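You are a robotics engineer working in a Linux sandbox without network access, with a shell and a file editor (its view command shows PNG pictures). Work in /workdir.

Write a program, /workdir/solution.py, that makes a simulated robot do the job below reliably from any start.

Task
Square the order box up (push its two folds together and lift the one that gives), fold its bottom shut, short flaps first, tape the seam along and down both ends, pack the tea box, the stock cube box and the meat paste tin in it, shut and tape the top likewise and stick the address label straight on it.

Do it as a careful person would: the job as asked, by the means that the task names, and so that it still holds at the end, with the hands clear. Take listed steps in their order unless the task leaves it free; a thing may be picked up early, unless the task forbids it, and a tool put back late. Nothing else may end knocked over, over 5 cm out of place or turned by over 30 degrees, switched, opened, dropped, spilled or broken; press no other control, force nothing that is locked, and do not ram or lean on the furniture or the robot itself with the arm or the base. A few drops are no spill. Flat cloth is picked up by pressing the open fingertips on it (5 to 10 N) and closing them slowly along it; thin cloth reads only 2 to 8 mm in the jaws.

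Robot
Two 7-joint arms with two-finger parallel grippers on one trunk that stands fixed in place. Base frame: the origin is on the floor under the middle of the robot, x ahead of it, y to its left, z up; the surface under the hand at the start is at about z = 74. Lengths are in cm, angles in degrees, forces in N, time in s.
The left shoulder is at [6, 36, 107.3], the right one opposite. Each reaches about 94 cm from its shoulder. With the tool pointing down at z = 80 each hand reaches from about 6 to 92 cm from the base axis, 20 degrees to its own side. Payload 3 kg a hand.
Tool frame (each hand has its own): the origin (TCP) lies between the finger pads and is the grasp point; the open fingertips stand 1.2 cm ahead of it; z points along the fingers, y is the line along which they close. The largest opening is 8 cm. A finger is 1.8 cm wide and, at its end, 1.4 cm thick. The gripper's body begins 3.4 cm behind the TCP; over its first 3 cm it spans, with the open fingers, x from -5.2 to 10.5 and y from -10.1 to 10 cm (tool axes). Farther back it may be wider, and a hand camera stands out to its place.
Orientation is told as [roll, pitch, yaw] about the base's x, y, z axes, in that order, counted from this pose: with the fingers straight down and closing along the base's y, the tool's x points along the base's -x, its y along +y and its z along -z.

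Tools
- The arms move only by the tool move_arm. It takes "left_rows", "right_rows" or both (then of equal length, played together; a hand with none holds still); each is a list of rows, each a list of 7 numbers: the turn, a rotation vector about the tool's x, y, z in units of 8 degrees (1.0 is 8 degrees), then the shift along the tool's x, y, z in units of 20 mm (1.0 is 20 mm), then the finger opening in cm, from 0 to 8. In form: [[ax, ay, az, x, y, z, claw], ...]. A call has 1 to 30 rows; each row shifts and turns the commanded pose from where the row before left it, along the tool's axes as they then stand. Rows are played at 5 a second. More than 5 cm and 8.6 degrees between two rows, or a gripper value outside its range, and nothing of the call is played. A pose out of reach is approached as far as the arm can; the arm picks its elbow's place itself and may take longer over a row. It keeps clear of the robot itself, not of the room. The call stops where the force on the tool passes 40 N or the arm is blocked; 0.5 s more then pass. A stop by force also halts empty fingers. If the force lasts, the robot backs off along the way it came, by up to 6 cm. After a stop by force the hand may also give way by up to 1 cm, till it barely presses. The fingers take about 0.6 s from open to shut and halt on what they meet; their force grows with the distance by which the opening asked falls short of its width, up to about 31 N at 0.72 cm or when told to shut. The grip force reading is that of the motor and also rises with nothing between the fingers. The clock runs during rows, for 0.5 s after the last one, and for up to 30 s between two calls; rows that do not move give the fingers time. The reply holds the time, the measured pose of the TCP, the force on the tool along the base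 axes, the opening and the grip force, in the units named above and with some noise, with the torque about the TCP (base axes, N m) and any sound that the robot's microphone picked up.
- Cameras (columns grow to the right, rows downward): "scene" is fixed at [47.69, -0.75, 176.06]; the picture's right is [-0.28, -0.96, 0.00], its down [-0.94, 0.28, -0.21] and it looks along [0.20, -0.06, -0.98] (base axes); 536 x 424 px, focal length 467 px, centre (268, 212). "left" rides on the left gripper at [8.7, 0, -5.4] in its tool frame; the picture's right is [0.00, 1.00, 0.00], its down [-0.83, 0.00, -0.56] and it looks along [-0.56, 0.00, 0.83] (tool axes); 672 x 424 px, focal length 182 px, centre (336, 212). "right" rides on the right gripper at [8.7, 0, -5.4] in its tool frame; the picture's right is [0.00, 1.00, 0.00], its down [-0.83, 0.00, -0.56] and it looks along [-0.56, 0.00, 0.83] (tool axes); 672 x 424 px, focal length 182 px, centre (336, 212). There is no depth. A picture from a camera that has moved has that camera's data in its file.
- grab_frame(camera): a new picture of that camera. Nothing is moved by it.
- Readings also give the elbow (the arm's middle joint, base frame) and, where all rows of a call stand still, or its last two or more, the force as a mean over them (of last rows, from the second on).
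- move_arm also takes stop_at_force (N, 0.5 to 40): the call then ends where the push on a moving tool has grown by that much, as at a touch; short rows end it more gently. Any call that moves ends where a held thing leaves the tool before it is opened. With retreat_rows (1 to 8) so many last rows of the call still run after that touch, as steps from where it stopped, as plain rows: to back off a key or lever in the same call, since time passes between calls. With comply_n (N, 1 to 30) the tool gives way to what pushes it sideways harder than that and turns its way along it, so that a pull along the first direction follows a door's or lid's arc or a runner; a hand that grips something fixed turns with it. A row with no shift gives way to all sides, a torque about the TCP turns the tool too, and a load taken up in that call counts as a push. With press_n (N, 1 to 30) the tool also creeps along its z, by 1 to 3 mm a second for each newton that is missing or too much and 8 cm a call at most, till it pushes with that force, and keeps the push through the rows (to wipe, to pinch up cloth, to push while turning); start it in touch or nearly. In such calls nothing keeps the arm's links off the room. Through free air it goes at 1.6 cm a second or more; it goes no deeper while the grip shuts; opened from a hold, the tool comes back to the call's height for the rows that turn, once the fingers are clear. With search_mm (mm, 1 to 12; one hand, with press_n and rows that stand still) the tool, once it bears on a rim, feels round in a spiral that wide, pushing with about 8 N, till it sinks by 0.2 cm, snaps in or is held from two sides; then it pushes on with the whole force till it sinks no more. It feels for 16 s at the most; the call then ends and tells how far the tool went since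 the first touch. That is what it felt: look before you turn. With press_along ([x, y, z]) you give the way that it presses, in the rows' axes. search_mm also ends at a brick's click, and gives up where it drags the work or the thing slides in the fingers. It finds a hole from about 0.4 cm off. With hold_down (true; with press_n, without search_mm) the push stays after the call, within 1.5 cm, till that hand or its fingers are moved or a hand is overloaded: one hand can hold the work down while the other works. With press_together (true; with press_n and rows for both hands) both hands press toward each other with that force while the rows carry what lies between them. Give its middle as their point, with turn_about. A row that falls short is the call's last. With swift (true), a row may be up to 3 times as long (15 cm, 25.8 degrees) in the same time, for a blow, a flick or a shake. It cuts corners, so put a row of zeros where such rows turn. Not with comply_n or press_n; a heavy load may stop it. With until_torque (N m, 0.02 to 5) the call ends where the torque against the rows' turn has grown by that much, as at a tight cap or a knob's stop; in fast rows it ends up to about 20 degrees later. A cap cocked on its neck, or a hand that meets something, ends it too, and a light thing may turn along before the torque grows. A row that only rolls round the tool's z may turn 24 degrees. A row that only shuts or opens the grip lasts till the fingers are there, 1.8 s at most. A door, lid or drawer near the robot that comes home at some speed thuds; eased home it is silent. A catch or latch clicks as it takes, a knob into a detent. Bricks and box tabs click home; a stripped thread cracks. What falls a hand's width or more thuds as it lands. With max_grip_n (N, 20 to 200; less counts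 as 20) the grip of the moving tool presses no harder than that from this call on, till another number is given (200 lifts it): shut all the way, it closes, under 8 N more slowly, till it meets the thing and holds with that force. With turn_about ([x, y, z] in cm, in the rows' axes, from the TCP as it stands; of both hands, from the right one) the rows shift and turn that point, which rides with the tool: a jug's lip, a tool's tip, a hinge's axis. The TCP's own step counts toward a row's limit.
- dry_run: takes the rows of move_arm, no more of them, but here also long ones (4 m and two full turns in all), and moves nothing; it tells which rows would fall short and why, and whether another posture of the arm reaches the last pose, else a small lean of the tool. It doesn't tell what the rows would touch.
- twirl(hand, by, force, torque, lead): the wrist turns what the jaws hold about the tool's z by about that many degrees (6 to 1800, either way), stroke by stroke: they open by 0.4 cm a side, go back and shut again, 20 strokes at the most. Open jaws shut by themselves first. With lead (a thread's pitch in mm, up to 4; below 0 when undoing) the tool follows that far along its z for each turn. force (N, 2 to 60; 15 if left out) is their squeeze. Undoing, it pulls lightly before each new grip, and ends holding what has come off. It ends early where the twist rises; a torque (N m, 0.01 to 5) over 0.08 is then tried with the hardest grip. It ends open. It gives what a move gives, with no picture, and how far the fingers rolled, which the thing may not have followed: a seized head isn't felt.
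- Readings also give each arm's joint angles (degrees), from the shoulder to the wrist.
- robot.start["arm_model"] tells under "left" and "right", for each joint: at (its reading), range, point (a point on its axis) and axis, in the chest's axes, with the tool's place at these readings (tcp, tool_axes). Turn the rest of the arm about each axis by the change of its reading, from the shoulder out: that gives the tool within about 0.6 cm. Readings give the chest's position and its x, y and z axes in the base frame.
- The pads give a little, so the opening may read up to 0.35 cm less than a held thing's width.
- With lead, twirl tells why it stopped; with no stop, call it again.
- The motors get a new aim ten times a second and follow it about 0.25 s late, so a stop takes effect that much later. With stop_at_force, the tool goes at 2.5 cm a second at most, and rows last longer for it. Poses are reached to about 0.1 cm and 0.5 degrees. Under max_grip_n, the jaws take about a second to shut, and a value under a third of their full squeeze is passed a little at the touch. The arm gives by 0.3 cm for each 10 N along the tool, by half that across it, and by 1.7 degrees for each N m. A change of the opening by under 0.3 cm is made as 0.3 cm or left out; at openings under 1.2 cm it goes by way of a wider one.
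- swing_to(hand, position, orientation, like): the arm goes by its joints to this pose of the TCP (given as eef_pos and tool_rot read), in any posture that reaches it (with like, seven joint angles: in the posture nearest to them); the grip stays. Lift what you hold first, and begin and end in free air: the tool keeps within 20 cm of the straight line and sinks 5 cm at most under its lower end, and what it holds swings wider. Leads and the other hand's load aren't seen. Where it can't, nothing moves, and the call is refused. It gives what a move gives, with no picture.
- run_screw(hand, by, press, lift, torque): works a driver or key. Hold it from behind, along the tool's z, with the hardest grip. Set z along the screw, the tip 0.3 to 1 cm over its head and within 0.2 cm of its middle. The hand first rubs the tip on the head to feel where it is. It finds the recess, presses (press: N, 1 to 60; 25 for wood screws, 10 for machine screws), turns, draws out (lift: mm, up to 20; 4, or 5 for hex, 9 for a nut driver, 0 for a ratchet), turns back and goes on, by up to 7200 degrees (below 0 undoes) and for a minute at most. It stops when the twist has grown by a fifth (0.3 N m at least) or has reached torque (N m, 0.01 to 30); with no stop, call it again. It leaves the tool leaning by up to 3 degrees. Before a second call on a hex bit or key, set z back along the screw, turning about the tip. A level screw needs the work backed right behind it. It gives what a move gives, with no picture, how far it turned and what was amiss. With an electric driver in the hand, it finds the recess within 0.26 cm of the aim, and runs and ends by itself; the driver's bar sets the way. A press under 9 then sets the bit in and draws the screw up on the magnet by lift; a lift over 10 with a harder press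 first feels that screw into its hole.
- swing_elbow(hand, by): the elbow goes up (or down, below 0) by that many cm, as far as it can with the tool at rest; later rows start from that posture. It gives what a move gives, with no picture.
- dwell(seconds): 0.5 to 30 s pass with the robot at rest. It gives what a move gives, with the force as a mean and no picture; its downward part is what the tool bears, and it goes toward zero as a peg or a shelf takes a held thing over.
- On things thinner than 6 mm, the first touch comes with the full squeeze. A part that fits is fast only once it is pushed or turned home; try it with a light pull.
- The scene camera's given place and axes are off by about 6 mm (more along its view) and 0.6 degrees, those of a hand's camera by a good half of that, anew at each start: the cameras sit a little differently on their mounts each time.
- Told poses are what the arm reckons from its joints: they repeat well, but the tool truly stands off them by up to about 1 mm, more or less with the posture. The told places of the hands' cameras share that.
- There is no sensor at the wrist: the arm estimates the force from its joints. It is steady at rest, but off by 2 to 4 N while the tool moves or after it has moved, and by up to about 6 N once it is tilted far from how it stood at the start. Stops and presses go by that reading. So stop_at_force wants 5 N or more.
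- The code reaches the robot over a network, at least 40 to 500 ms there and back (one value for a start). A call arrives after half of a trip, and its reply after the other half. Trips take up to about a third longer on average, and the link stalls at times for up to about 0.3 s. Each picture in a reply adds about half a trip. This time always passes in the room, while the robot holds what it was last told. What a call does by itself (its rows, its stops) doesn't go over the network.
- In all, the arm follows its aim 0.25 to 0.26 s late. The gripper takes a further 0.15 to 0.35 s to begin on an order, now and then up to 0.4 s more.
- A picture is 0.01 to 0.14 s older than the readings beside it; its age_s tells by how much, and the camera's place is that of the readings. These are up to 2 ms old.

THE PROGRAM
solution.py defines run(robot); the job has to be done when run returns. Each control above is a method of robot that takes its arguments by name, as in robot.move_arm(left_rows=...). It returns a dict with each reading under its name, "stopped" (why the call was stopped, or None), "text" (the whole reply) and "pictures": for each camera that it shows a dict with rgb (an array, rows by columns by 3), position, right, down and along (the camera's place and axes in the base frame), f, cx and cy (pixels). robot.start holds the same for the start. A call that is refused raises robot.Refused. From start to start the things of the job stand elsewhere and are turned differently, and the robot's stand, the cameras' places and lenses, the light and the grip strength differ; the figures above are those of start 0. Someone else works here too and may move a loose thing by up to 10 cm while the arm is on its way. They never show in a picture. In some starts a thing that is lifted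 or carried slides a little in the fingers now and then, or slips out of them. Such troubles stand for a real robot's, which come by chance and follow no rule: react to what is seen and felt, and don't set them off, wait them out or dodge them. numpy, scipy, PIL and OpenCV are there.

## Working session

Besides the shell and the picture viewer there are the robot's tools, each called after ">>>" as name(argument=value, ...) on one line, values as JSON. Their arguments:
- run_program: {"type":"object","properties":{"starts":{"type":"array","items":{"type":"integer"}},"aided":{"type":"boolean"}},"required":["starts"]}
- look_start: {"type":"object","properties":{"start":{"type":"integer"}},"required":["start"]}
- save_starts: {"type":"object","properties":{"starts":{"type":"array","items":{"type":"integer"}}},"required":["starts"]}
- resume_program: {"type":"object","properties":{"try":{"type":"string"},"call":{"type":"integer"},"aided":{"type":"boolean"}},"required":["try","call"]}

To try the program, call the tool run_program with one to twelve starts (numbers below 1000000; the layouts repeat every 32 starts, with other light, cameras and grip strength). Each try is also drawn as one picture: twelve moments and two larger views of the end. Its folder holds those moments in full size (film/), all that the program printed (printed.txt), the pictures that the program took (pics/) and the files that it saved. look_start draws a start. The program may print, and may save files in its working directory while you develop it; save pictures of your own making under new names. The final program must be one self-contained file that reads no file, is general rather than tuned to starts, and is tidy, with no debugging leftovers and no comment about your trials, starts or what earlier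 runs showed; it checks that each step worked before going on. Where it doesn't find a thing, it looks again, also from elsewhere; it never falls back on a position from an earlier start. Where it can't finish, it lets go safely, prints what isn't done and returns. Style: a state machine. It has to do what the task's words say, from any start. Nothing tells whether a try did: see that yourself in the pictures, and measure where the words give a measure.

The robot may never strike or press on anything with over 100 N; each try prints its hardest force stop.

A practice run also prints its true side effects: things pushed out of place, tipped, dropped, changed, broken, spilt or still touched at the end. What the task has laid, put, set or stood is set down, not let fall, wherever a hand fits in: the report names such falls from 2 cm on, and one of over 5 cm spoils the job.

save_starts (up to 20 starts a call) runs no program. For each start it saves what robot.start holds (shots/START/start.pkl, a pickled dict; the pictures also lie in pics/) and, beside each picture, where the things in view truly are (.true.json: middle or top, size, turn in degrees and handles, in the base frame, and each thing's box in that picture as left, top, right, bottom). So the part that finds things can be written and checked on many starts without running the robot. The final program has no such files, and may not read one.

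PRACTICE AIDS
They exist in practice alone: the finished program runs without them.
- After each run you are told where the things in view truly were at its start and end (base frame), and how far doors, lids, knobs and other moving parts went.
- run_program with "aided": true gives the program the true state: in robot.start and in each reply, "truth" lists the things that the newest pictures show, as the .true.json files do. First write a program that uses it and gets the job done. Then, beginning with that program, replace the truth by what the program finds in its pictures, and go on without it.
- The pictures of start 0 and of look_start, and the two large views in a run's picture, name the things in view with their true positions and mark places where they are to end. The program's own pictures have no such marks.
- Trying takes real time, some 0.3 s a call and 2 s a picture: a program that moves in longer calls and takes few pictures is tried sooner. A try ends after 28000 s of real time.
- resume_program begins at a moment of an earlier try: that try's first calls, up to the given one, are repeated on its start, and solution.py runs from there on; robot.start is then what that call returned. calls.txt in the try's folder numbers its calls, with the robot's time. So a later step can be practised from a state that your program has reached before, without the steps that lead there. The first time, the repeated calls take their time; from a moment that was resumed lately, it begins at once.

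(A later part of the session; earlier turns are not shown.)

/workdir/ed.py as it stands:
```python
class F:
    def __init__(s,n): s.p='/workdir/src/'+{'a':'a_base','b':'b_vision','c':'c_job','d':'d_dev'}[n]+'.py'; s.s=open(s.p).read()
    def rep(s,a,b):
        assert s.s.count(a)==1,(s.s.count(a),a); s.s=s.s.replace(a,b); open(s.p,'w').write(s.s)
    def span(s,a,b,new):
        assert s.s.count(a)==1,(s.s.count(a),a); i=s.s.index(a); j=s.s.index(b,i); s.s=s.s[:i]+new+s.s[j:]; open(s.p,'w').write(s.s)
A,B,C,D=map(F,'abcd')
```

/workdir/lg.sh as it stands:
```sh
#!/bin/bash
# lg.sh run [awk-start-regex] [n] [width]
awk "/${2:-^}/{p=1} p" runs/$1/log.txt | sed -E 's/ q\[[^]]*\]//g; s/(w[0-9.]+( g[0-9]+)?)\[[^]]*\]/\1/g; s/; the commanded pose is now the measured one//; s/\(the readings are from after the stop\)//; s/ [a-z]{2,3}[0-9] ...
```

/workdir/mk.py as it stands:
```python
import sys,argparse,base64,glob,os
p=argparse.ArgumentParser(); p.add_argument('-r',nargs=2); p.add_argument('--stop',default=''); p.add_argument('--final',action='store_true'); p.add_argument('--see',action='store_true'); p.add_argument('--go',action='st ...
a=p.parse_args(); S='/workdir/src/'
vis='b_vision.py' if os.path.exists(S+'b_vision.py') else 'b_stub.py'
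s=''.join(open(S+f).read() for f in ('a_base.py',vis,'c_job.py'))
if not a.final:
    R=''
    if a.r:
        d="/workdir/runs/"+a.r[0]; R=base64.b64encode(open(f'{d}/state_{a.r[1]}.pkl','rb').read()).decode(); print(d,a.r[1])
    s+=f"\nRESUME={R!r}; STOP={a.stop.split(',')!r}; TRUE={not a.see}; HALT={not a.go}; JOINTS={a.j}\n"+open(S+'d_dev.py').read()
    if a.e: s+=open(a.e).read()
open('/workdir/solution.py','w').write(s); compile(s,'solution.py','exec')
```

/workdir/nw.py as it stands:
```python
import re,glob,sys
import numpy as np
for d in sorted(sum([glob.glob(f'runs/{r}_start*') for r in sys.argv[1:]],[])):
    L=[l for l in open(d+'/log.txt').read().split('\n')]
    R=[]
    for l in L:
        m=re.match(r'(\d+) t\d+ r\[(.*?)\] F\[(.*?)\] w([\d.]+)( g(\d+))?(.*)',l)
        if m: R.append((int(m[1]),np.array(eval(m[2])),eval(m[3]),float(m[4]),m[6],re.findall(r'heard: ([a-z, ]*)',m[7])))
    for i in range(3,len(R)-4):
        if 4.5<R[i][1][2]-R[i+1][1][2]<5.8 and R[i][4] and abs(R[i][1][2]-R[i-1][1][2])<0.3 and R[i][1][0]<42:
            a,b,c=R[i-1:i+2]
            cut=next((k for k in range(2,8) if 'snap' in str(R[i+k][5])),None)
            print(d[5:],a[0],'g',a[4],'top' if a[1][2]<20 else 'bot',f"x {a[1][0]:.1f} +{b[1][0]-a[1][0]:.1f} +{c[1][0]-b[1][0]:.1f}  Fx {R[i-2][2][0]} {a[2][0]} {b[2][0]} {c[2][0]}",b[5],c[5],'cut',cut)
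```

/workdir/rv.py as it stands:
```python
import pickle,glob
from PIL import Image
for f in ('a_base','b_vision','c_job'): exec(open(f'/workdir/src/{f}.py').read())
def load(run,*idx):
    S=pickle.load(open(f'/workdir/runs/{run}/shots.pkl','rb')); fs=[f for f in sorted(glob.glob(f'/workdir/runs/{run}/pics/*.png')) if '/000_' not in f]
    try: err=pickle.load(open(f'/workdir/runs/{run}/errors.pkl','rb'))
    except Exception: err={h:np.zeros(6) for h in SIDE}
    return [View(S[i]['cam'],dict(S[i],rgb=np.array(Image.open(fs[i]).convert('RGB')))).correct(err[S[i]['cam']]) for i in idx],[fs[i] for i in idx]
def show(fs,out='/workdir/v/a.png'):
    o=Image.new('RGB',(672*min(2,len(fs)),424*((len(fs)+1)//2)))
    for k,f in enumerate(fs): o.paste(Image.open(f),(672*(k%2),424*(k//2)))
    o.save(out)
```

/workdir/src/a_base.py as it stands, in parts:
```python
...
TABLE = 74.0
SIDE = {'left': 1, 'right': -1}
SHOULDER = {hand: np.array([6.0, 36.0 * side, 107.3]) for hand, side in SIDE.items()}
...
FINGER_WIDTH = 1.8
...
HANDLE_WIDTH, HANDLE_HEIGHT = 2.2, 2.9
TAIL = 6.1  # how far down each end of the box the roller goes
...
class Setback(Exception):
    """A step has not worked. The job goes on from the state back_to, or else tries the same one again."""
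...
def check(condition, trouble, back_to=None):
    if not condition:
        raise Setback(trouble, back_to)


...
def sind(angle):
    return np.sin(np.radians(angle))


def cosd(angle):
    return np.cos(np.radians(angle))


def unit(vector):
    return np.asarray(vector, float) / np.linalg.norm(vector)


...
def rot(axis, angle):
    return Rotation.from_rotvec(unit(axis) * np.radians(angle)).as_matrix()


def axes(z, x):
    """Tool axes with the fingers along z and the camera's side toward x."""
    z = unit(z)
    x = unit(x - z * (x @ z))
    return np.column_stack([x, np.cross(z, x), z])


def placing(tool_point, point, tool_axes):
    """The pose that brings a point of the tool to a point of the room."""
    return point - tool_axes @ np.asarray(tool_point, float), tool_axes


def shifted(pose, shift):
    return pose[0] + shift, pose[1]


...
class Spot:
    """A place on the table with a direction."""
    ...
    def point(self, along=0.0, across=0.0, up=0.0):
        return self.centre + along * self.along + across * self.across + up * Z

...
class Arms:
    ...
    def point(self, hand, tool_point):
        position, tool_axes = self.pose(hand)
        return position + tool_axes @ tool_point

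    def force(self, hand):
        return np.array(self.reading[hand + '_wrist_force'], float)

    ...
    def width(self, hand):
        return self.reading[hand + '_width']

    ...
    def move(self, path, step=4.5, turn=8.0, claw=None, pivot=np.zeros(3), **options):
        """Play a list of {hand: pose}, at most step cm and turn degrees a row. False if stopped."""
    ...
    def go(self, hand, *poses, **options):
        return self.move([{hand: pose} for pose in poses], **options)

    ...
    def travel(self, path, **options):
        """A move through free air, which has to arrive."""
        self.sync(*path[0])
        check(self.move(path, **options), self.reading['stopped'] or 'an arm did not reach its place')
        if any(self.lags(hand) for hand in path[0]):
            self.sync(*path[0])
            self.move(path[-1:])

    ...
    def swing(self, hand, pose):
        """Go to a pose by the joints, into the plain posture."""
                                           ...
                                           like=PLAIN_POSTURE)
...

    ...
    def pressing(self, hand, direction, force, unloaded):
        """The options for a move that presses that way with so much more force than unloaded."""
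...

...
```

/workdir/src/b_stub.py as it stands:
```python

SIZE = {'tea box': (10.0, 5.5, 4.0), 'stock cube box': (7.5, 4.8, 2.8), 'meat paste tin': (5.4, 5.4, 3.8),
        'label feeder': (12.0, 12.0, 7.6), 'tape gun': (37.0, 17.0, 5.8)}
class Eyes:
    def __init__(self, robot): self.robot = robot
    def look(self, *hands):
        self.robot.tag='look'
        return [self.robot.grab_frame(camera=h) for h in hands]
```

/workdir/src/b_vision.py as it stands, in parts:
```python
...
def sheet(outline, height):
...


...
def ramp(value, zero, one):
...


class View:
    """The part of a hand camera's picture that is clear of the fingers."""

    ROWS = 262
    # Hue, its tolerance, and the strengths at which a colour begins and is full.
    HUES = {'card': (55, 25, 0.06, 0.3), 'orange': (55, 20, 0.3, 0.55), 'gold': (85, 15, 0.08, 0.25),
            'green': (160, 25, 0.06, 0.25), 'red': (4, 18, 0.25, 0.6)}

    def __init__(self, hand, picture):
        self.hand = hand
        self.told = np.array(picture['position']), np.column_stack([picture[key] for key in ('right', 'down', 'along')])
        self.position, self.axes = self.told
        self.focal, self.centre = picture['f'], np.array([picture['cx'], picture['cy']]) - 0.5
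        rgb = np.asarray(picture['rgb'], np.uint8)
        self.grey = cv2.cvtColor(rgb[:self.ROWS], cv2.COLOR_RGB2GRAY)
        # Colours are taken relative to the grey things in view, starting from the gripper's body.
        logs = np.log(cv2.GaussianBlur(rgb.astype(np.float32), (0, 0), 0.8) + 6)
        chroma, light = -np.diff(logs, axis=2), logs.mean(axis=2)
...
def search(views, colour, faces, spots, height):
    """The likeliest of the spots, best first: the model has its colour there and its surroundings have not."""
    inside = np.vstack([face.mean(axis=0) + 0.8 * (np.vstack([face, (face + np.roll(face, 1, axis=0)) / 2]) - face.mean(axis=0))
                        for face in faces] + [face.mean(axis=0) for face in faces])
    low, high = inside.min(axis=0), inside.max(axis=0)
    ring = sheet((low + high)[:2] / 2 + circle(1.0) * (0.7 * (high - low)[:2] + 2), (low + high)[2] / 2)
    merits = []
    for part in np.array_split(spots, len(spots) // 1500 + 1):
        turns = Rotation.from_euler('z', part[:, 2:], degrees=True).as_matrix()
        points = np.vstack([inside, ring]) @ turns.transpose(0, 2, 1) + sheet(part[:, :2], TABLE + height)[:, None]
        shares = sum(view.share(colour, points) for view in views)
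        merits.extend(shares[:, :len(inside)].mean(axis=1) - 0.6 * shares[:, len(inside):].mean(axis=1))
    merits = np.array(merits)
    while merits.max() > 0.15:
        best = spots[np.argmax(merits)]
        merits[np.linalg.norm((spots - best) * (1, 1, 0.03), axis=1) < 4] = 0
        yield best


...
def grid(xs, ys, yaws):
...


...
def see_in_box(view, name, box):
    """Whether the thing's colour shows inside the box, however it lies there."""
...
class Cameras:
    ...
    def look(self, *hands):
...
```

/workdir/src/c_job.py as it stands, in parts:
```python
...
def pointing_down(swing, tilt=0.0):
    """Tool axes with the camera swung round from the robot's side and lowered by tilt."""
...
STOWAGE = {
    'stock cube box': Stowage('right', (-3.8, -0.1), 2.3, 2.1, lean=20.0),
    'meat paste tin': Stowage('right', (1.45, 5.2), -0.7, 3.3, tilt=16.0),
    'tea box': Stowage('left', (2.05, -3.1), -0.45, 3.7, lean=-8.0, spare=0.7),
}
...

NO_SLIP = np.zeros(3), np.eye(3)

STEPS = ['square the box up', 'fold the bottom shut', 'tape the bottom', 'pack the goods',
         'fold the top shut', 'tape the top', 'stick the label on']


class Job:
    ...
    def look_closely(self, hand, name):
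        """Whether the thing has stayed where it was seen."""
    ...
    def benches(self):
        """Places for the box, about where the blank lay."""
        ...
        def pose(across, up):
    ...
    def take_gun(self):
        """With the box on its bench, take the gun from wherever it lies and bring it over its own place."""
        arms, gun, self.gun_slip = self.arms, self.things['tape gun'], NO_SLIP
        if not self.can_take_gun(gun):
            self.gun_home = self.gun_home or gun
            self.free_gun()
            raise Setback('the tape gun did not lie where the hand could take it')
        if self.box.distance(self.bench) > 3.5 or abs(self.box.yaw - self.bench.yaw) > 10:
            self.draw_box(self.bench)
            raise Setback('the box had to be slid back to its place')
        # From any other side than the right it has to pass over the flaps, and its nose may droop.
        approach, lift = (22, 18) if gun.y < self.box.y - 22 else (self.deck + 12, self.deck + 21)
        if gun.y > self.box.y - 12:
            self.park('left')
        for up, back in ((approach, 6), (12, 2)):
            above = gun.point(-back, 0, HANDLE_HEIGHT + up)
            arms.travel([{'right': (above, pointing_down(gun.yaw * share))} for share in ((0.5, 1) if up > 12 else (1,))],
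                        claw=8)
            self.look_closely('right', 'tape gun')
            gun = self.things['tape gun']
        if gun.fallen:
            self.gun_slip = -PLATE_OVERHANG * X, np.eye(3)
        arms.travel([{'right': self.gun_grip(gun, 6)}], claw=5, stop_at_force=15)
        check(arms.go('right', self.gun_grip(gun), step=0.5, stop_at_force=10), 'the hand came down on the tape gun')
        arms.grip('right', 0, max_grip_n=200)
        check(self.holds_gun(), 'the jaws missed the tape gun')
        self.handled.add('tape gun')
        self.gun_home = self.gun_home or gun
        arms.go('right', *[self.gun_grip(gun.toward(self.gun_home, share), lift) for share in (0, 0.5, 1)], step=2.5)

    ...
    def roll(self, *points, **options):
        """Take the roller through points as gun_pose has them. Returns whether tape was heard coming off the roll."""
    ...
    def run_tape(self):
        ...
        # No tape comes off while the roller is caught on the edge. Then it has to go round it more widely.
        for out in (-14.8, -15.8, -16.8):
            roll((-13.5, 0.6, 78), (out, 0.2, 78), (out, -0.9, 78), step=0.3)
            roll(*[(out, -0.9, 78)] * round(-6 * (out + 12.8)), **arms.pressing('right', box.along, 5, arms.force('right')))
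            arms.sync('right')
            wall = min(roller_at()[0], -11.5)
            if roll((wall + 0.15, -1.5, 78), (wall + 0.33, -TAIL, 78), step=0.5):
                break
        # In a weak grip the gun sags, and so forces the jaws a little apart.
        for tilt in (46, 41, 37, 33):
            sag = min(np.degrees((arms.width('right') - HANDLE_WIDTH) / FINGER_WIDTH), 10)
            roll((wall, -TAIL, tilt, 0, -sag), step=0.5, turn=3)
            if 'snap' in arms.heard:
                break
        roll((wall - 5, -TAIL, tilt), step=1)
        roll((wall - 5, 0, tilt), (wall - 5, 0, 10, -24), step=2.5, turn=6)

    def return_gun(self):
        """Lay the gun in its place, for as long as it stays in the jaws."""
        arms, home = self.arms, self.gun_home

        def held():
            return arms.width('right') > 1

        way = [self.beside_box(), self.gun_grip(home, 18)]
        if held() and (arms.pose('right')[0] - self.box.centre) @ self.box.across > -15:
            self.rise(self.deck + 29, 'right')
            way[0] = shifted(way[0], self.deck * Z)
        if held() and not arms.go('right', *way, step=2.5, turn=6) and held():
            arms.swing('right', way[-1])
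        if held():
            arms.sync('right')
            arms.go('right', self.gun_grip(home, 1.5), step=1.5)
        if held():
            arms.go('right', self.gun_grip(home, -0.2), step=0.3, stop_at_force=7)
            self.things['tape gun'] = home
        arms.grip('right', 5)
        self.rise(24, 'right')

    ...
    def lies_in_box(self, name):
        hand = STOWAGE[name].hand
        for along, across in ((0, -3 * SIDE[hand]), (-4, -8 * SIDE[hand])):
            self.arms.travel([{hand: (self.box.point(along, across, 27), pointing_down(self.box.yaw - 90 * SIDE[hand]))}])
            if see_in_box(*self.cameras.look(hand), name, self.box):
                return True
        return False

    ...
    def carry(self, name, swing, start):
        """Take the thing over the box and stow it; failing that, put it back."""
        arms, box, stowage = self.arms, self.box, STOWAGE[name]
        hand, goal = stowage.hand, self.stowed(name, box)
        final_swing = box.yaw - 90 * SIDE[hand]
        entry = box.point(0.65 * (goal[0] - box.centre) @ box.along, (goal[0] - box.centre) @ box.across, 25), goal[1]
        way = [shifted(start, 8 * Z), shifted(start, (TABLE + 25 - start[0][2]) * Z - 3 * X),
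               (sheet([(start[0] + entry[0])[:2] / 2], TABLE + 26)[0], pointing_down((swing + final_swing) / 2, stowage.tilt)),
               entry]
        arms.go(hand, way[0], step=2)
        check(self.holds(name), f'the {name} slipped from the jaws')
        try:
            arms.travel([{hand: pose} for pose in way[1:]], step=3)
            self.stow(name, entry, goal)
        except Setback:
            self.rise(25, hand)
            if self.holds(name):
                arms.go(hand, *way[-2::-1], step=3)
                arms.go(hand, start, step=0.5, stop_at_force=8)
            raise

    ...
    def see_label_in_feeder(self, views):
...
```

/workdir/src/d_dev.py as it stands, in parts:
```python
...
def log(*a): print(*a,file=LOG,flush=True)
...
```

View /workdir/runs/100_start133/film.png

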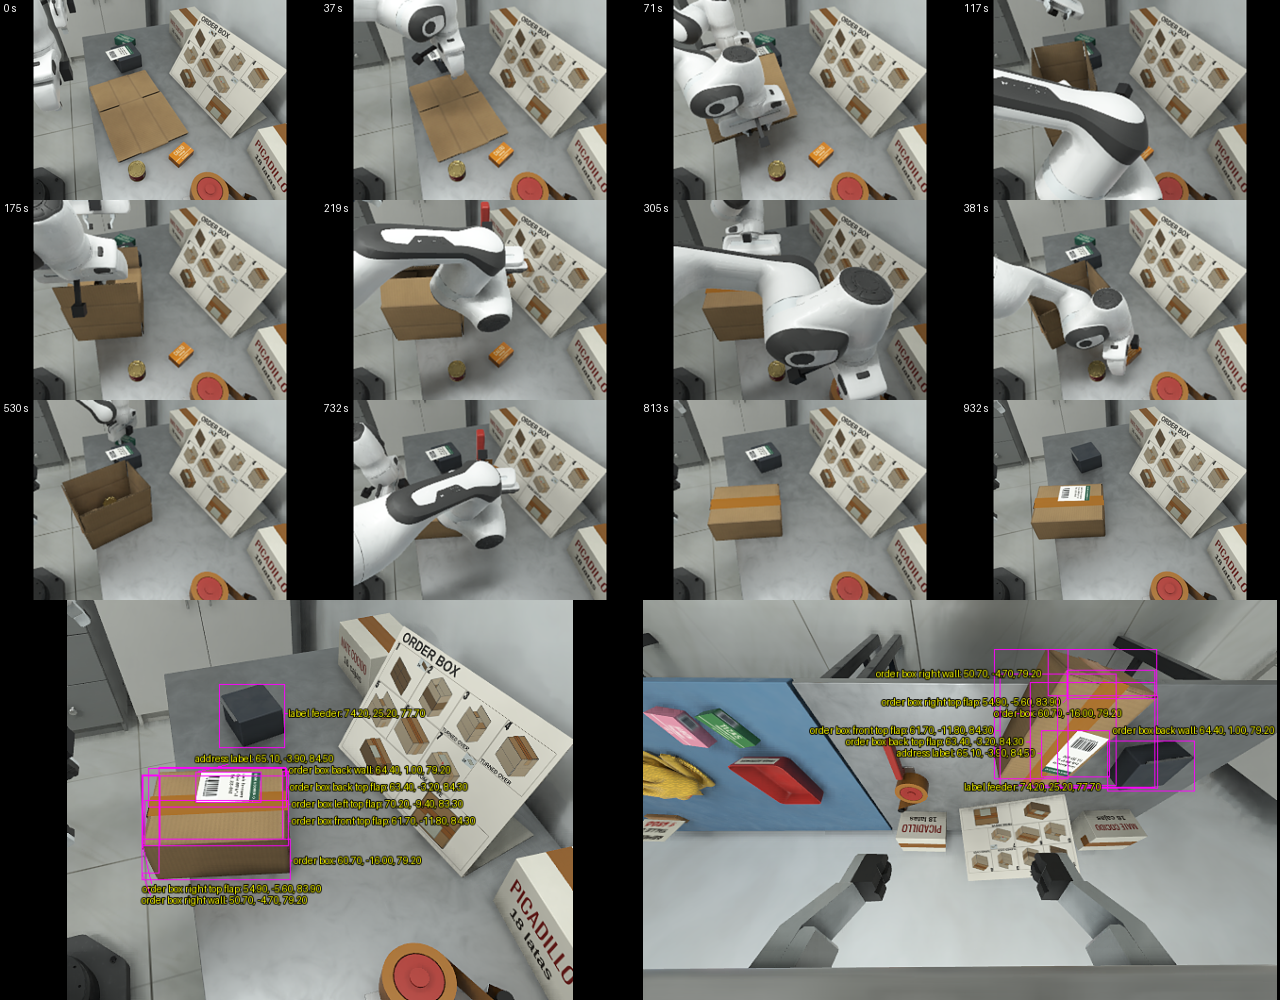

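```bash
cd /workdir; for r in 088 091 097 100; do echo -n "$r: "; python nw.py $r | awk '{print $NF}' | sort | uniq -c | tr '\n' ' '; echo; done; ./lg.sh 100_start135 "^145 " 9 130;  ./lg.sh 100_start137 "^365 " 9 130; ./lg.sh 100_start136 "^153 " 9 130; ./lg.sh 100_start132 "^14[2-9] t[0-9]* r\[3[12]" 7 130
python - <<'E'
from rv import *
import re
o=Image.new('RGB',(1344,636))
for k,(r,i) in enumerate([(129,0),(129,1),(135,0),(137,1),(139,1),(132,1)]):
    run=f'100_start{r}'
    p=int(re.search(r'p(\d+)',[x for x in open(f'runs/{run}/log.txt') if 'TAPE' in x][i])[1])
    V,f=load(run,p+2)
    o.paste(Image.open(f[0]).crop((206,80,430,239)).resize((448,318),Image.LANCZOS),(448*(k%3),318*(k//3)))
o.save('v/a.png')
E
```

```text
088:      21 3       1 4       4 7 
091:      12 3       6 4       1 5       2 6       3 7 
097:       1 2      13 3       6 4       3 7       1 None 
100:       3 3      12 4       2 5       7 7 
145 t290 r[31.4,-3.8,24.9] F[0,1,-4] w2.20 g43 L[3,-2,22]  
146 t293 r[32.5,-4.0,24.9] F[-5,1,-6] w2.20 g44 L[3,-2,21]  heard: rip
147 t297 r[32.7,-4.1,19.5] F[-7,2,-4] w2.20 g43 L[2,-3,20]  heard: rip
148 t300 r[38.5,-5.5,27.3] F[-2,1,-6] w2.20 g43 L[2,-3,21]  
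149 t301 r[39.7,-5.8,28.1] F[-2,1,-5] w2.20 g43 L[2,-2,22]  
150 t302 r[40.7,-6.0,28.6] F[-4,2,-4] w2.20 g43 L[0,-2,22]  
151 t303 r[41.7,-6.2,29.2] F[-7,2,-2] w2.20 g43 L[0,-1,21]  
152 t305 r[37.0,-5.2,29.0] F[-1,1,-5] w2.20 g43 L[2,-2,22]  
153 t309 r[38.3,-30.1,36.4] F[-1,1,-6] w2.20 g44 L[2,-1,21]  heard: snap
365 t644 r[31.8,-0.8,16.5] F[2,2,0] w2.20 g38 L[4,4,16]  
366 t647 r[32.7,-1.0,16.6] F[-1,3,0] w2.20 g38 L[4,4,17]  
367 t650 r[32.8,-0.9,11.3] F[-5,2,2] w2.20 g38 L[4,3,16]  heard: rip, rip, snap, rip
368 t652 r[38.5,-2.4,18.8] F[0,2,-1] w2.20 g38 L[3,4,18]  
369 t653 r[39.8,-2.7,19.7] F[1,2,-2] w2.20 g38 L[3,3,17]  
370 t654 r[40.8,-2.9,20.3] F[-3,2,1] w2.20 g38 L[3,3,17]  
371 t655 r[41.8,-3.0,20.9] F[-6,3,3] w2.20 g38 L[3,3,17]  
372 t657 r[37.1,-2.0,20.7] F[3,0,-2] w2.20 g38 L[3,2,17]  
373 t660 r[38.0,-27.0,28.1] F[3,3,-1] w2.20 g38 L[3,4,17]  heard: snap
153 t267 r[34.5,-7.4,24.8] F[-1,1,-2] w2.20 g38 L[1,0,16]  
154 t270 r[35.2,-7.6,24.9] F[-2,0,-2] w2.20 g38 L[2,0,16]  
155 t273 r[35.3,-8.0,19.4] F[-7,3,-4] w2.20 g38 L[2,1,16]  heard: rip
156 t276 r[41.0,-9.5,27.0] F[-2,2,-2] w2.20 g38 L[1,0,16]  
157 t277 r[42.3,-9.8,27.8] F[-5,2,-3] w2.20 g38 L[2,0,17]  
158 t278 r[43.2,-9.9,28.4] F[-7,2,-1] w2.20 g38 L[1,0,17]  
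159 t279 r[44.1,-10.2,28.9] F[-12,2,4] w2.20 g39 L[1,-1,16]  
160 t280 r[39.5,-9.2,28.8] F[-4,3,-2] w2.20 g38 L[1,1,16]  
161 t284 r[40.6,-34.1,36.2] F[0,2,-4] w2.20 g38 L[1,0,16]  heard: snap
148 t264 r[32.7,-5.9,24.9] F[-1,1,1] w2.18 g25 L[-2,0,23]  
149 t267 r[33.6,-6.0,24.8] F[-2,1,0] w2.18 g25 L[-2,-1,22]  
150 t270 r[33.7,-6.0,19.6] F[-5,3,0] w2.18 g25 L[-2,0,23]  heard: rip
151 t273 r[39.6,-7.4,27.4] F[-1,1,-1] w2.22 g26 L[-2,1,22]  
152 t274 r[40.9,-7.8,28.2] F[0,2,-1] w2.22 g25 L[-2,2,21]  
153 t275 r[41.8,-7.9,28.9] F[-6,2,1] w2.22 g25 L[-3,2,22]  heard: snap
154 t277 r[37.1,-6.8,28.9] F[1,2,0] w2.22 g25 L[-2,2,22]  
```

View /workdir/v/a.png

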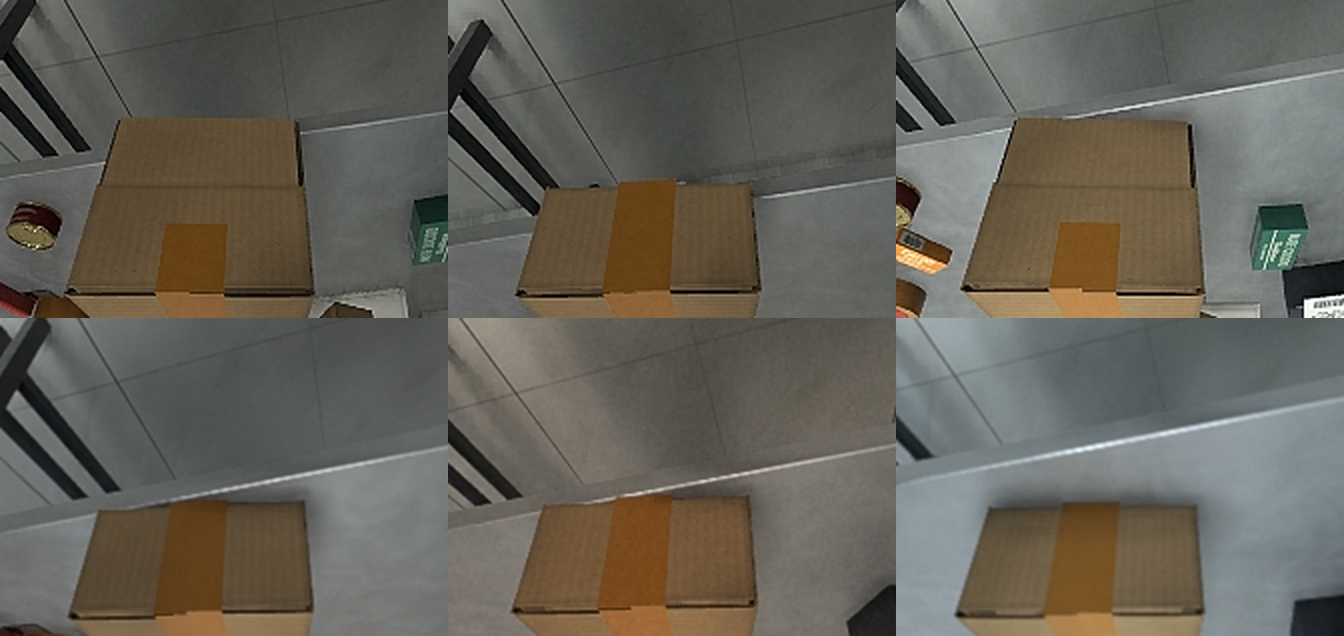

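```bash
cd /workdir; python - <<'E'
from ed import *
C.span('''        # In a weak grip the gun sags, and so''','''    def return_gun(self):''','''        # The blade cuts when the gun is tilted up. In a weak grip it sags, and so forces the jaws a little apart.
        for closer, up, tilt in ((0.1, 0, 46), (0.25, 0, 41), (0.45, 0.2, 40), (0.65, 0.5, 39), (0.85, 0.8, 37), (1, 1.1, 34)):
            sag = min(np.degrees((arms.width('right') - HANDLE_WIDTH) / FINGER_WIDTH), 10)
            roll((wall + closer, up - TAIL, tilt, 0, -sag), step=0.5, turn=3)
            if 'snap' in arms.heard:
                break
        roll((wall - 5, -TAIL, 41), step=1)
        roll((wall - 5, 0, 41), (wall - 5, 0, 10, -24), step=2.5, turn=6)

''')
E
for s in 135 136 137 129; do grep "^== tape" runs/100_start$s/log.txt | tr '\n' ' '; echo; done; python mk.py -r 100_start136 $(grep "^== tape" runs/100_start136/log.txt | head -1 | awk '{print $4}') --go --see -j --stop tidy_gun
```

```text
== tape call 101 t198 == tape call 321 t666 
== tape call 106 t184 == tape call 363 t643 
== tape call 98 t165 == tape call 319 t562 
== tape call 107 t190 == tape call 337 t637 
/workdir/runs/100_start136 106
```

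>>> resume_program(try="100_start136", call=106, aided=true)

```text
start 136: the program ran to its end; ended at 307 s after 69 calls; force stops 0; side effects: none; picture: runs/101_start136/film.png
truly, at the start (base frame, cm): order box middle [73.5, -10.5, 74.2], turned -90.0 degrees; tea box middle [64.7, 9.7, 76.0], turned -168.0 degrees; order box inside top [69.0, -10.5, 82.8], turned -90.0 degrees; stock cube box middle [82.0, -43.8, 75.4], turned 167.0 degrees; meat paste tin middle [65.0, -44.1, 75.9], turned 93.0 degrees; address label middle [79.5, 18.0, 81.5], turned -90.0 degrees; label feeder middle [82.1, 18.0, 77.7], turned -90.0 degrees; order box left bottom flap middle [64.5, -7.0, 74.9], turned to 0.0 degrees (shut 90.0, open 0.0); order box left wall middle [73.5, -7.0, 74.9], turned to 2.0 degrees (shut 90.0, open 0.0); order box front bottom flap middle [64.1, -10.5, 74.2], turned to 0.0 degrees (shut 90.0, open 0.0); order box left top flap middle [82.5, -7.0, 74.9], turned to 0.0 degrees (shut 90.0, open 0.0); order box back bottom flap middle [64.1, -27.5, 75.2], turned to 0.0 degrees (shut 90.0, open 0.0); order box right bottom flap middle [64.5, -31.0, 74.5], turned to -0.0 degrees (shut 90.0, open 0.0); order box front top flap middle [82.9, -10.5, 74.2], turned to 0.0 degrees (shut 90.0, open 0.0); order box right wall middle [73.5, -31.0, 74.5], turned to 2.0 degrees (shut 90.0, open 0.0); order box back wall middle [73.5, -27.5, 75.2], turned to 178.0 degrees (shut 90.0, open 0.0)
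truly, at the end (base frame, cm): order box middle [62.4, -23.7, 87.6], turned -12.0 degrees; tea box middle [64.7, 9.7, 76.0], turned -168.0 degrees; order box inside top [64.2, -15.2, 92.1], turned -12.0 degrees; stock cube box middle [82.0, -43.8, 75.4], turned 167.0 degrees; meat paste tin middle [65.0, -44.1, 75.9], turned 93.0 degrees; address label middle [79.5, 18.0, 81.5], turned -90.0 degrees; order box left bottom flap middle [56.8, -13.8, 92.0], turned to 94.1 degrees (shut 90.0, open 0.0); order box left wall middle [52.6, -12.8, 87.6], turned to 87.8 degrees (shut 90.0, open 0.0); order box front bottom flap middle [63.3, -19.5, 92.7], turned to 90.3 degrees (shut 90.0, open 0.0); order box back bottom flap middle [65.7, -11.1, 92.7], turned to 90.3 degrees (shut 90.0, open 0.0); order box back wall middle [66.6, -6.8, 87.6], turned to 92.2 degrees (shut 90.0, open 0.0); order box left top flap middle [52.6, -12.8, 78.7], turned to -0.0 degrees (shut 90.0, open 0.0); order box right bottom flap middle [72.2, -16.7, 92.2], turned to 92.1 degrees (shut 90.0, open 0.0); order box front top flap middle [62.5, -23.6, 78.3], turned to 0.7 degrees (shut 90.0, open 0.0); order box back top flap middle [66.6, -6.9, 78.3], turned to 0.6 degrees (shut 90.0, open 0.0); order box right wall middle [76.4, -17.7, 87.6], turned to 87.8 degrees (shut 90.0, open 0.0)
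truly, parts that move: order box left bottom flap turns from 90 (shut) to 0 (open) degrees: 0 at the start, 0 to 164.2 on the way, 94.1 at the end; order box left wall turns from 90 (shut) to 0 (open) degrees: 2 at the start, 2 to 132.4 on the way, 87.8 at the end; order box front bottom flap turns from 90 (shut) to 0 (open) degrees: 0 at the start, -0.1 to 90.4 on the way, 90.3 at the end; order box left top flap turns from 90 (shut) to 0 (open) degrees: 0 at the start, 0 to 0 on the way, -0 at the end; order box back bottom flap turns from 90 (shut) to 0 (open) degrees: 0 at the start, 0 to 90.3 on the way, 90.3 at the end; order box right bottom flap turns from 90 (shut) to 0 (open) degrees: -0 at the start, -0 to 160 on the way, 92.1 at the end; order box front top flap turns from 90 (shut) to 0 (open) degrees: 0 at the start, -0.5 to 1.3 on the way, 0.7 at the end; order box right wall turns from 90 (shut) to 0 (open) degrees: 2 at the start, 2 to 132.4 on the way, 87.8 at the end
```

```bash
cd /workdir; ./lg.sh 101_start136 "^153 " 11 130; python mk.py -r 100_start137 319 --go --see -j --stop tidy_gun
```

```text
153 t271 r[35.4,-8.1,19.6] F[-6,3,-2] w2.20 g39 L[1,1,15]  heard: rip
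154 t274 r[41.2,-9.6,27.2] F[0,2,-4] w2.20 g38 L[0,0,15]  
155 t275 r[42.5,-9.9,28.0] F[-3,2,-4] w2.20 g38 L[1,0,16]  heard: snap
156 t277 r[37.5,-8.7,28.0] F[-4,2,-3] w2.20 g38 L[0,-1,15]  
157 t280 r[40.5,-34.2,36.5] F[-1,1,-3] w2.20 g38 L[2,0,14]  
158 t287 r[72.5,-60.0,22.6] F[0,1,-4] w2.20 g38 L[1,0,14]  
159 t288 r[74.1,-62.4,21.6] F[0,-1,-4] w2.20 g38 L[2,1,15]  
160 t291 r[73.8,-62.3,4.7] F[-2,2,-4] w2.20 g38 L[1,1,15]  
161 t293 r[73.9,-62.3,3.0] F[0,1,-3] w2.20 g38 L[1,1,15]  
162 t294 r[73.9,-62.4,2.9] F[0,0,1] w5.00 L[1,1,14]  
163 t296 r[73.9,-62.3,24.0] F[-2,2,-1] w5.00 L[2,1,15]  
/workdir/runs/100_start137 319
```

>>> resume_program(try="100_start137", call=319, aided=true)

```text
start 137: the program ran to its end; ended at 687 s after 71 calls; force stops 0; side effects: none; picture: runs/102_start137/film.png
truly, at the start (base frame, cm): tea box middle [64.5, 25.8, 76.0], turned 159.0 degrees; order box inside top [64.4, 5.9, 82.8], turned -87.0 degrees; stock cube box middle [80.6, -26.5, 75.4], turned 6.0 degrees; meat paste tin middle [61.0, -27.3, 75.9], turned -90.0 degrees; address label middle [81.2, 32.4, 81.5], turned -59.0 degrees; order box right bottom flap middle [60.7, -14.7, 74.5], turned to -0.0 degrees (shut 90.0, open 0.0); order box back bottom flap middle [60.2, -11.3, 75.2], turned to 0.0 degrees (shut 90.0, open 0.0); order box left bottom flap middle [59.7, 9.2, 74.9], turned to 0.0 degrees (shut 90.0, open 0.0); order box right wall middle [69.7, -14.4, 74.5], turned to 2.0 degrees (shut 90.0, open 0.0); order box back wall middle [69.6, -10.8, 75.2], turned to 178.0 degrees (shut 90.0, open 0.0); order box left wall middle [68.7, 9.6, 74.9], turned to 2.0 degrees (shut 90.0, open 0.0); order box front bottom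 flap middle [59.4, 5.7, 74.2], turned to 0.0 degrees (shut 90.0, open 0.0); red tape gun middle [70.9, -40.2, 76.9], turned -4.0 degrees; label feeder middle [83.4, 33.7, 77.7], turned -59.0 degrees; order box left top flap middle [77.6, 10.0, 74.9], turned to 0.0 degrees (shut 90.0, open 0.0); order box right top flap middle [78.7, -14.0, 74.5], turned to -0.0 degrees (shut 90.0, open 0.0)
truly, at the end (base frame, cm): order box middle [60.6, -16.5, 79.2], turned 167.0 degrees; address label middle [81.2, 32.4, 81.5], turned -59.0 degrees; order box right top flap middle [54.6, -6.1, 83.9], turned to 90.0 degrees (shut 90.0, open 0.0); order box right wall middle [50.4, -5.3, 79.2], turned to 87.8 degrees (shut 90.0, open 0.0); order box back top flap middle [62.9, -3.6, 84.3], turned to 90.3 degrees (shut 90.0, open 0.0); order box front top flap middle [61.6, -12.3, 84.3], turned to 90.2 degrees (shut 90.0, open 0.0); order box back wall middle [63.9, 0.6, 79.2], turned to 92.2 degrees (shut 90.0, open 0.0); order box left top flap middle [69.9, -9.9, 83.8], turned to 92.1 degrees (shut 90.0, open 0.0); order box left wall middle [74.1, -10.7, 79.2], turned to 87.8 degrees (shut 90.0, open 0.0); red tape gun middle [71.1, -39.7, 76.9], turned -4.0 degrees
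truly, parts that move: order box right bottom flap turns from 90 (shut) to 0 (open) degrees: -0 at the start, -0 to 163.1 on the way, 89.7 at the end; order box back bottom flap turns from 90 (shut) to 0 (open) degrees: 0 at the start, -1.5 to 90.4 on the way, 90 at the end; order box left bottom flap turns from 90 (shut) to 0 (open) degrees: 0 at the start, 0 to 151.1 on the way, 89.7 at the end; order box right wall turns from 90 (shut) to 0 (open) degrees: 2 at the start, 2 to 132.7 on the way, 87.8 at the end; order box back wall turns from 90 (shut) to 0 (open) degrees: 178 at the start, 47.3 to 178 on the way, 92.2 at the end; order box left wall turns from 90 (shut) to 0 (open) degrees: 2 at the start, 2 to 132.7 on the way, 87.8 at the end; order box front bottom flap turns from 90 (shut) to 0 (open) degrees: 0 at the start, -1.5 to 90.3 on the way, 90 at the end; order box left top flap turns from 90 (shut) to 0 (open) degrees: 0 at the start, 0 to 160.7 on the way, 92.1 at the end
```

```bash
cd /workdir; ./lg.sh 102_start137 "^365 " 11 130
```

```text
365 t642 r[32.0,-0.8,16.6] F[1,1,1] w2.20 g38 L[4,3,16]  
366 t645 r[33.0,-0.9,16.6] F[-4,2,0] w2.20 g38 L[4,3,16]  heard: rip
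367 t647 r[33.1,-1.0,11.3] F[-6,4,2] w2.20 g38 L[3,2,15]  heard: rip, snap, rip
368 t650 r[38.9,-2.6,18.9] F[0,2,-2] w2.20 g38 L[3,2,15]  
369 t651 r[40.2,-2.9,19.7] F[-2,4,0] w2.20 g38 L[3,2,15]  heard: snap
370 t653 r[35.2,-1.6,19.6] F[2,2,-1] w2.20 g38 L[3,2,15]  
371 t656 r[38.0,-27.0,28.2] F[1,2,-1] w2.20 g38 L[3,2,18]  
372 t663 r[66.8,-41.1,22.5] F[0,-1,-1] w2.20 g38 L[3,3,17]  
373 t664 r[67.6,-41.6,21.8] F[0,-1,-3] w2.20 g38 L[3,3,16]  
374 t667 r[67.7,-41.2,4.7] F[1,0,-2] w2.20 g38 L[2,3,17]  
375 t668 r[67.7,-41.2,3.1] F[0,-1,-1] w2.20 g38 L[3,3,18]  
```

```bash
cd /workdir; python mk.py --final; wc solution.py; awk 'length>120 {print FILENAME": "FNR": "length}' src/[abc]_[bvj]*.py | tr '\n' ' '; python -m pyflakes solution.py 2>&1 | head; python - <<'E'
import re,ast
s=open('/workdir/solution.py').read()
t=ast.parse(s)
names=set()
for n in ast.walk(t):
    if isinstance(n,(ast.FunctionDef,ast.ClassDef)): names.add(n.name)
    if isinstance(n,ast.Name) and isinstance(n.ctx,ast.Store): names.add(n.id)
    if isinstance(n,ast.Attribute) and isinstance(n.ctx,ast.Store): names.add(n.attr)
    if isinstance(n,ast.alias): names.add(n.asname or n.name)
    if isinstance(n,ast.arg): names.add(n.arg)
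print([n for n in names if len(re.findall(r'\b'+n+r'\b',s))<2])
for f in ast.walk(t):
    if isinstance(f,ast.FunctionDef):
        st={n.id for n in ast.walk(f) if isinstance(n,ast.Name) and isinstance(n.ctx,ast.Store)}|{a.arg for a in f.args.args}
        ld={n.id for n in ast.walk(f) if isinstance(n,ast.Name) and isinstance(n.ctx,ast.Load)}
        u=st-ld-{'_','self'}
        if u: print(f.name,u)
E
awk 'length>120 {print FNR": "$0}' src/a_base.py src/b_vision.py src/c_job.py
```

```text
 1781 10332 88671 solution.py
src/b_vision.py: 135: 130 src/b_vision.py: 172: 132 src/b_vision.py: 189: 128 src/b_vision.py: 242: 127 src/c_job.py: 347: 123 src/c_job.py: 355: 128 src/c_job.py: 438: 121 src/c_job.py: 467: 123 src/c_job.py: 507: 126 src/c_job.py: 661: 122 src/c_job.py: 720: 122 src/c_job.py: 785: 124 src/c_job.py: 791: 127 src/c_job.py: 868: 122 src/c_job.py: 915: 124 src/c_job.py: 928: 126 src/c_job.py: 1006: 127 src/c_job.py: 1033: 133 src/c_job.py: 1045: 126 src/c_job.py: 1064: 128 src/c_job.py: 1097: 122 
python3.13: No module named pyflakes
[]
135:                 share = ramp(self.strength, 0.28, 0.16) * ramp(self.light, *{'dark': (-0.3, -0.6), 'white': (-0.1, 0.25)}[colour])
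172:         points, descriptors = cv2.SIFT_create(contrastThreshold=0.02, enable_precise_upscale=True).detectAndCompute(self.grey, None)
189:     inside = np.vstack([face.mean(axis=0) + 0.8 * (np.vstack([face, (face + np.roll(face, 1, axis=0)) / 2]) - face.mean(axis=0))
242:         values = least_squares(misses, values, bounds=(guess - 20, guess + 20), loss='cauchy', f_scale=reach / 3, max_nfev=8).x
347:         return [Spot(x, y, -12) for x, y in product(xs, np.arange(min(self.blank.y - 12, -8), max(self.blank.y + 12, -6)))]
355:         return max((spot for spot in self.benches() if np.linalg.norm((spot.centre - SHOULDER['right'])[:2]) > 61.5), key=merit)
438:                 tool_axes = rot(np.cross(Z, out), -15 * ramp(angle, 50, 0)) @ axes(-Z, aside * cosd(28) + out * sind(28))
467:         return placing((np.interp(angle, (55, 75), (-0.9, 0.9)), 0, 1.2), point, rot(np.cross(Z, out), 25) @ axes(-Z, out))
507:         check(arms.move([{'left': flap('left', angle), 'right': flap('right', 60 + angle / 6)} for angle in range(0, 61, 10)],
661:             arms.travel([{'right': (above, pointing_down(gun.yaw * share))} for share in ((0.5, 1) if up > 12 else (1,))],
720:         """The left hand takes the end of the handle and turns the hanging gun half round; the right one takes it back."""
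785:             roll(*[(out, -0.9, 78)] * round(-6 * (out + 12.8)), **arms.pressing('right', box.along, 5, arms.force('right')))
791:         for closer, up, tilt in ((0.1, 0, 46), (0.25, 0, 41), (0.45, 0.2, 40), (0.65, 0.5, 39), (0.85, 0.8, 37), (1, 1.1, 34)):
868:             self.arms.travel([{hand: (self.box.point(along, across, 27), pointing_down(self.box.yaw - 90 * SIDE[hand]))}])
915:         shifts = sorted((np.array([dx, dy, 0.0]) for dx, dy in product(range(-20, 21, 2), repeat=2) if least <= dx <= most),
928:         top = spot.point(*middle, height) + unit(shift) * 1.2 + spot.along * (unit(shift) @ spot.along) * (length - width) / 2
1006:                (sheet([(start[0] + entry[0])[:2] / 2], TABLE + 26)[0], pointing_down((swing + final_swing) / 2, stowage.tilt)),
1033:         check(arms.reading['stopped'] or arms.pose(hand)[0][2] < goal[0][2] + 0.8, f'the {name} did not get to the floor of the box')
1045:         return placing((0, 0, ahead), spot.point(along, 0, up), axes(spot.along * cosd(pitch) - Z * sind(pitch), spot.across))
1064:         check(arms.go('left', pose(-1.9, 11, 50, 3.3), step=0.4) and arms.go('left', pose(-6, self.deck + 11, 50, 3.3), step=1),
1097:             raise Setback('the label is not on the box', 'take_label' if self.see_label_in_feeder(views) else 'lay_label')
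```

```bash
cd /workdir; python - <<'E'
from ed import *
B.rep('''                share = ramp(self.strength, 0.28, 0.16) * ramp(self.light, *{'dark': (-0.3, -0.6), 'white': (-0.1, 0.25)}[colour])
''','''                share = ramp(self.strength, 0.28, 0.16) * ramp(self.light, *self.GREYS[colour])
''')
B.rep("""'red': (4, 18, 0.25, 0.6)}
""","""'red': (4, 18, 0.25, 0.6)}
    # The lightness at which a grey begins and is full.
    GREYS = {'dark': (-0.3, -0.6), 'white': (-0.1, 0.25)}
""")
B.rep('''        points, descriptors = cv2.SIFT_create(contrastThreshold=0.02, enable_precise_upscale=True).detectAndCompute(self.grey, None)
''','''        sift = cv2.SIFT_create(contrastThreshold=0.02, enable_precise_upscale=True)
        points, descriptors = sift.detectAndCompute(self.grey, None)
''')
B.span('''    inside = np.vstack([face.mean(axis=0) + 0.8''','''    low, high = inside''','''    middles = [face.mean(axis=0) for face in faces]
    rims = [np.vstack([face, (face + np.roll(face, 1, axis=0)) / 2]) for face in faces]
    inside = np.vstack([middle + 0.8 * (rim - middle) for middle, rim in zip(middles, rims)] + middles)
''')
B.rep('''loss='cauchy', f_scale=reach / 3, max_nfev=8).x''','''loss='cauchy', f_scale=reach / 3,
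                               max_nfev=8).x''')
C.rep('''        return [Spot(x, y, -12) for x, y in product(xs, np.arange(min(self.blank.y - 12, -8), max(self.blank.y + 12, -6)))]
''','''        ys = np.arange(min(self.blank.y - 12, -8), max(self.blank.y + 12, -6))
        return [Spot(x, y, -12) for x, y in product(xs, ys)]
''')
C.rep('''        return max((spot for spot in self.benches() if np.linalg.norm((spot.centre - SHOULDER['right'])[:2]) > 61.5), key=merit)
''','''        far_enough = [spot for spot in self.benches() if np.linalg.norm((spot.centre - SHOULDER['right'])[:2]) > 61.5]
        return max(far_enough, key=merit)
''')
C.rep('''                tool_axes = rot(np.cross(Z, out), -15 * ramp(angle, 50, 0)) @ axes(-Z, aside * cosd(28) + out * sind(28))
''','''                lean = rot(np.cross(Z, out), -15 * ramp(angle, 50, 0))
                tool_axes = lean @ axes(-Z, aside * cosd(28) + out * sind(28))
''')
C.rep('''        return placing((np.interp(angle, (55, 75), (-0.9, 0.9)), 0, 1.2), point, rot(np.cross(Z, out), 25) @ axes(-Z, out))
''','''        tip = np.interp(angle, (55, 75), (-0.9, 0.9)), 0, 1.2
        return placing(tip, point, rot(np.cross(Z, out), 25) @ axes(-Z, out))
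''')
C.rep('''        check(arms.move([{'left': flap('left', angle), 'right': flap('right', 60 + angle / 6)} for angle in range(0, 61, 10)],
                        step=1, stop_at_force=20), 'the left long flap jammed')
''','''        both = [{'left': flap('left', angle), 'right': flap('right', 60 + angle / 6)} for angle in range(0, 61, 10)]
        check(arms.move(both, step=1, stop_at_force=20), 'the left long flap jammed')
''')
C.span('''        for up, back in ((approach, 6), (12, 2)):''','''            self.look_closely('right', 'tape gun')''','''        for up, back, shares in ((approach, 6, (0.5, 1)), (12, 2, (1,))):
            above = gun.point(-back, 0, HANDLE_HEIGHT + up)
            arms.travel([{'right': (above, pointing_down(gun.yaw * share))} for share in shares], claw=8)
''')
C.rep('''"""The left hand takes the end of the handle and turns the hanging gun half round; the right one takes it back."""''','''"""The left hand takes the handle's end and turns the hanging gun half round; the right one takes it back."""''')
C.rep('''            roll(*[(out, -0.9, 78)] * round(-6 * (out + 12.8)), **arms.pressing('right', box.along, 5, arms.force('right')))
''','''            to_wall = arms.pressing('right', box.along, 5, arms.force('right'))
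            roll(*[(out, -0.9, 78)] * round(-6 * (out + 12.8)), **to_wall)
''')
C.rep('''        for closer, up, tilt in ((0.1, 0, 46), (0.25, 0, 41), (0.45, 0.2, 40), (0.65, 0.5, 39), (0.85, 0.8, 37), (1, 1.1, 34)):
''','''        for closer, up, tilt in CUTTING:
''')
C.rep('''NO_SLIP = np.zeros(3), np.eye(3)
''','''NO_SLIP = np.zeros(3), np.eye(3)

# Ever harder tries to cut the tape: how far the roller goes toward the wall and up, and the gun's tilt.
CUTTING = [(0.1, 0, 46), (0.25, 0, 41), (0.45, 0.2, 40), (0.65, 0.5, 39), (0.85, 0.8, 37), (1, 1.1, 34)]
''')
C.rep('''        hand = STOWAGE[name].hand
        for along, across in ((0, -3 * SIDE[hand]), (-4, -8 * SIDE[hand])):
            self.arms.travel([{hand: (self.box.point(along, across, 27), pointing_down(self.box.yaw - 90 * SIDE[hand]))}])
            if see_in_box(*self.cameras.look(hand), name, self.box):
''','''        box, hand = self.box, STOWAGE[name].hand
        for along, across in ((0, -3 * SIDE[hand]), (-4, -8 * SIDE[hand])):
            self.arms.travel([{hand: (box.point(along, across, 27), pointing_down(box.yaw - 90 * SIDE[hand]))}])
            if see_in_box(*self.cameras.look(hand), name, box):
''')
C.rep('''        shifts = sorted((np.array([dx, dy, 0.0]) for dx, dy in product(range(-20, 21, 2), repeat=2) if least <= dx <= most),
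                        key=np.linalg.norm)
''','''        steps = range(-20, 21, 2)
        shifts = sorted(grid([dx for dx in steps if least <= dx <= most], steps, [0]), key=np.linalg.norm)
''')
C.rep('''        top = spot.point(*middle, height) + unit(shift) * 1.2 + spot.along * (unit(shift) @ spot.along) * (length - width) / 2
''','''        lead = 1.2 * unit(shift) + spot.along * (unit(shift) @ spot.along) * (length - width) / 2
        top = spot.point(*middle, height) + lead
''')
C.rep('''        way = [shifted(start, 8 * Z), shifted(start, (TABLE + 25 - start[0][2]) * Z - 3 * X),
               (sheet([(start[0] + entry[0])[:2] / 2], TABLE + 26)[0], pointing_down((swing + final_swing) / 2, stowage.tilt)),
               entry]
''','''        midway = np.append((start[0] + entry[0])[:2] / 2, TABLE + 26)
        way = [shifted(start, 8 * Z), shifted(start, (TABLE + 25 - start[0][2]) * Z - 3 * X),
               (midway, pointing_down((swing + final_swing) / 2, stowage.tilt)), entry]
''')
C.rep('''goal[0][2] + 0.8, f'the {name} did not get to the floor of the box')''','''goal[0][2] + 0.8,
              f'the {name} did not get to the floor of the box')''')
C.rep('''        return placing((0, 0, ahead), spot.point(along, 0, up), axes(spot.along * cosd(pitch) - Z * sind(pitch), spot.across))
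''','''        fingers = spot.along * cosd(pitch) - Z * sind(pitch)
        return placing((0, 0, ahead), spot.point(along, 0, up), axes(fingers, spot.across))
''')
C.rep('''        check(arms.go('left', pose(-1.9, 11, 50, 3.3), step=0.4) and arms.go('left', pose(-6, self.deck + 11, 50, 3.3), step=1),
''','''        check(arms.go('left', pose(-1.9, 11, 50, 3.3), step=0.4)
              and arms.go('left', pose(-6, self.deck + 11, 50, 3.3), step=1),
''')
C.rep('''            raise Setback('the label is not on the box', 'take_label' if self.see_label_in_feeder(views) else 'lay_label')
''','''            raise Setback('the label is not on the box',
                          back_to='take_label' if self.see_label_in_feeder(views) else 'lay_label')
''')
C.rep('''            arms.swing('right', way[-1])
''','''            with suppress(arms.robot.Refused):
                arms.swing('right', way[-1])
''')
E
awk 'length>120 {print FNR": "$0}' src/a_base.py src/b_vision.py src/c_job.py; grep -h "SETBACK" runs/0[789]*/log.txt runs/10*/log.txt | cut -c1-70 | sed 's/row [0-9]*/row/' | sort | uniq -c | sort -rn | head -30; grep -o "[a-z]*\[[^ ]* MOVED [0-9.]*" runs/09[17]*/log.txt runs/100*/log.txt | sed 's/\[.* MOVED//; s/runs.//; s/.log.txt//' | tr '\n' ' '
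```

```text
     17 SETBACK the right long flap jammed
     12 SETBACK the box is not to be seen
     11 SETBACK an arm did not reach its place
      9 SETBACK the tape gun slipped from the jaws
      9 SETBACK the seam needed another strip of tape
      6 SETBACK the label is not to be seen
      6 SETBACK the box had to be slid back to its place
      5 SETBACK there is no room to slide the tape gun
      5 SETBACK the box is not as expected (flat)
      4 SETBACK the meat paste tin slipped from the jaws
      4 SETBACK the hand came down on the tape gun
      4 SETBACK the fingers met something on their way to the folds
      4 SETBACK stopped in row (right hand): the held thing left the tool; t
      4 SETBACK stopped in row (right hand): the force on the tool passed it
      4 SETBACK a hand met something beside the tube
      3 SETBACK the tape did not take on the far end
      3 SETBACK the long flaps could not be held down
      3 SETBACK the jaws missed the meat paste tin
      2 SETBACK there is no room to slide the stock cube box
      2 SETBACK the tape gun did not lie where the hand could take it
      2 SETBACK the stock cube box has been moved
      2 SETBACK the label is not on the box
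      2 SETBACK stopped in row (left hand): the held thing left the tool; th
      2 SETBACK stopped in row (left hand): the held thing left the tool; t
      1 SETBACK the tea box met the box on its way in
      1 SETBACK the tape gun has slid down in the jaws
      1 SETBACK the tape gun had to be slid to where the hand can take it
      1 SETBACK the stock cube box slipped from the jaws
      1 SETBACK the stock cube box is not where it was
      1 SETBACK the short flaps would not go down
091_start64:meat 2.3 091_start71:tea 8.0 091_start76:tea 1.8 091_start78:stock 1.7 091_start78:tea 1.6 091_start79:stock 4.1 091_start79:stock 2.0 091_start79:stock 2.0 091_start79:tea 10.6 091_start81:stock 6.6 091_start85:tea 2.2 091_start89:tea 8.0 091_start89:stock 3.8 091_start89:tea 9.9 091_start89:tea 5.6 097_start114:meat 2.7 097_start118:meat 8.3 097_start120:stock 9.7 100_start138:tea 3.0 
```

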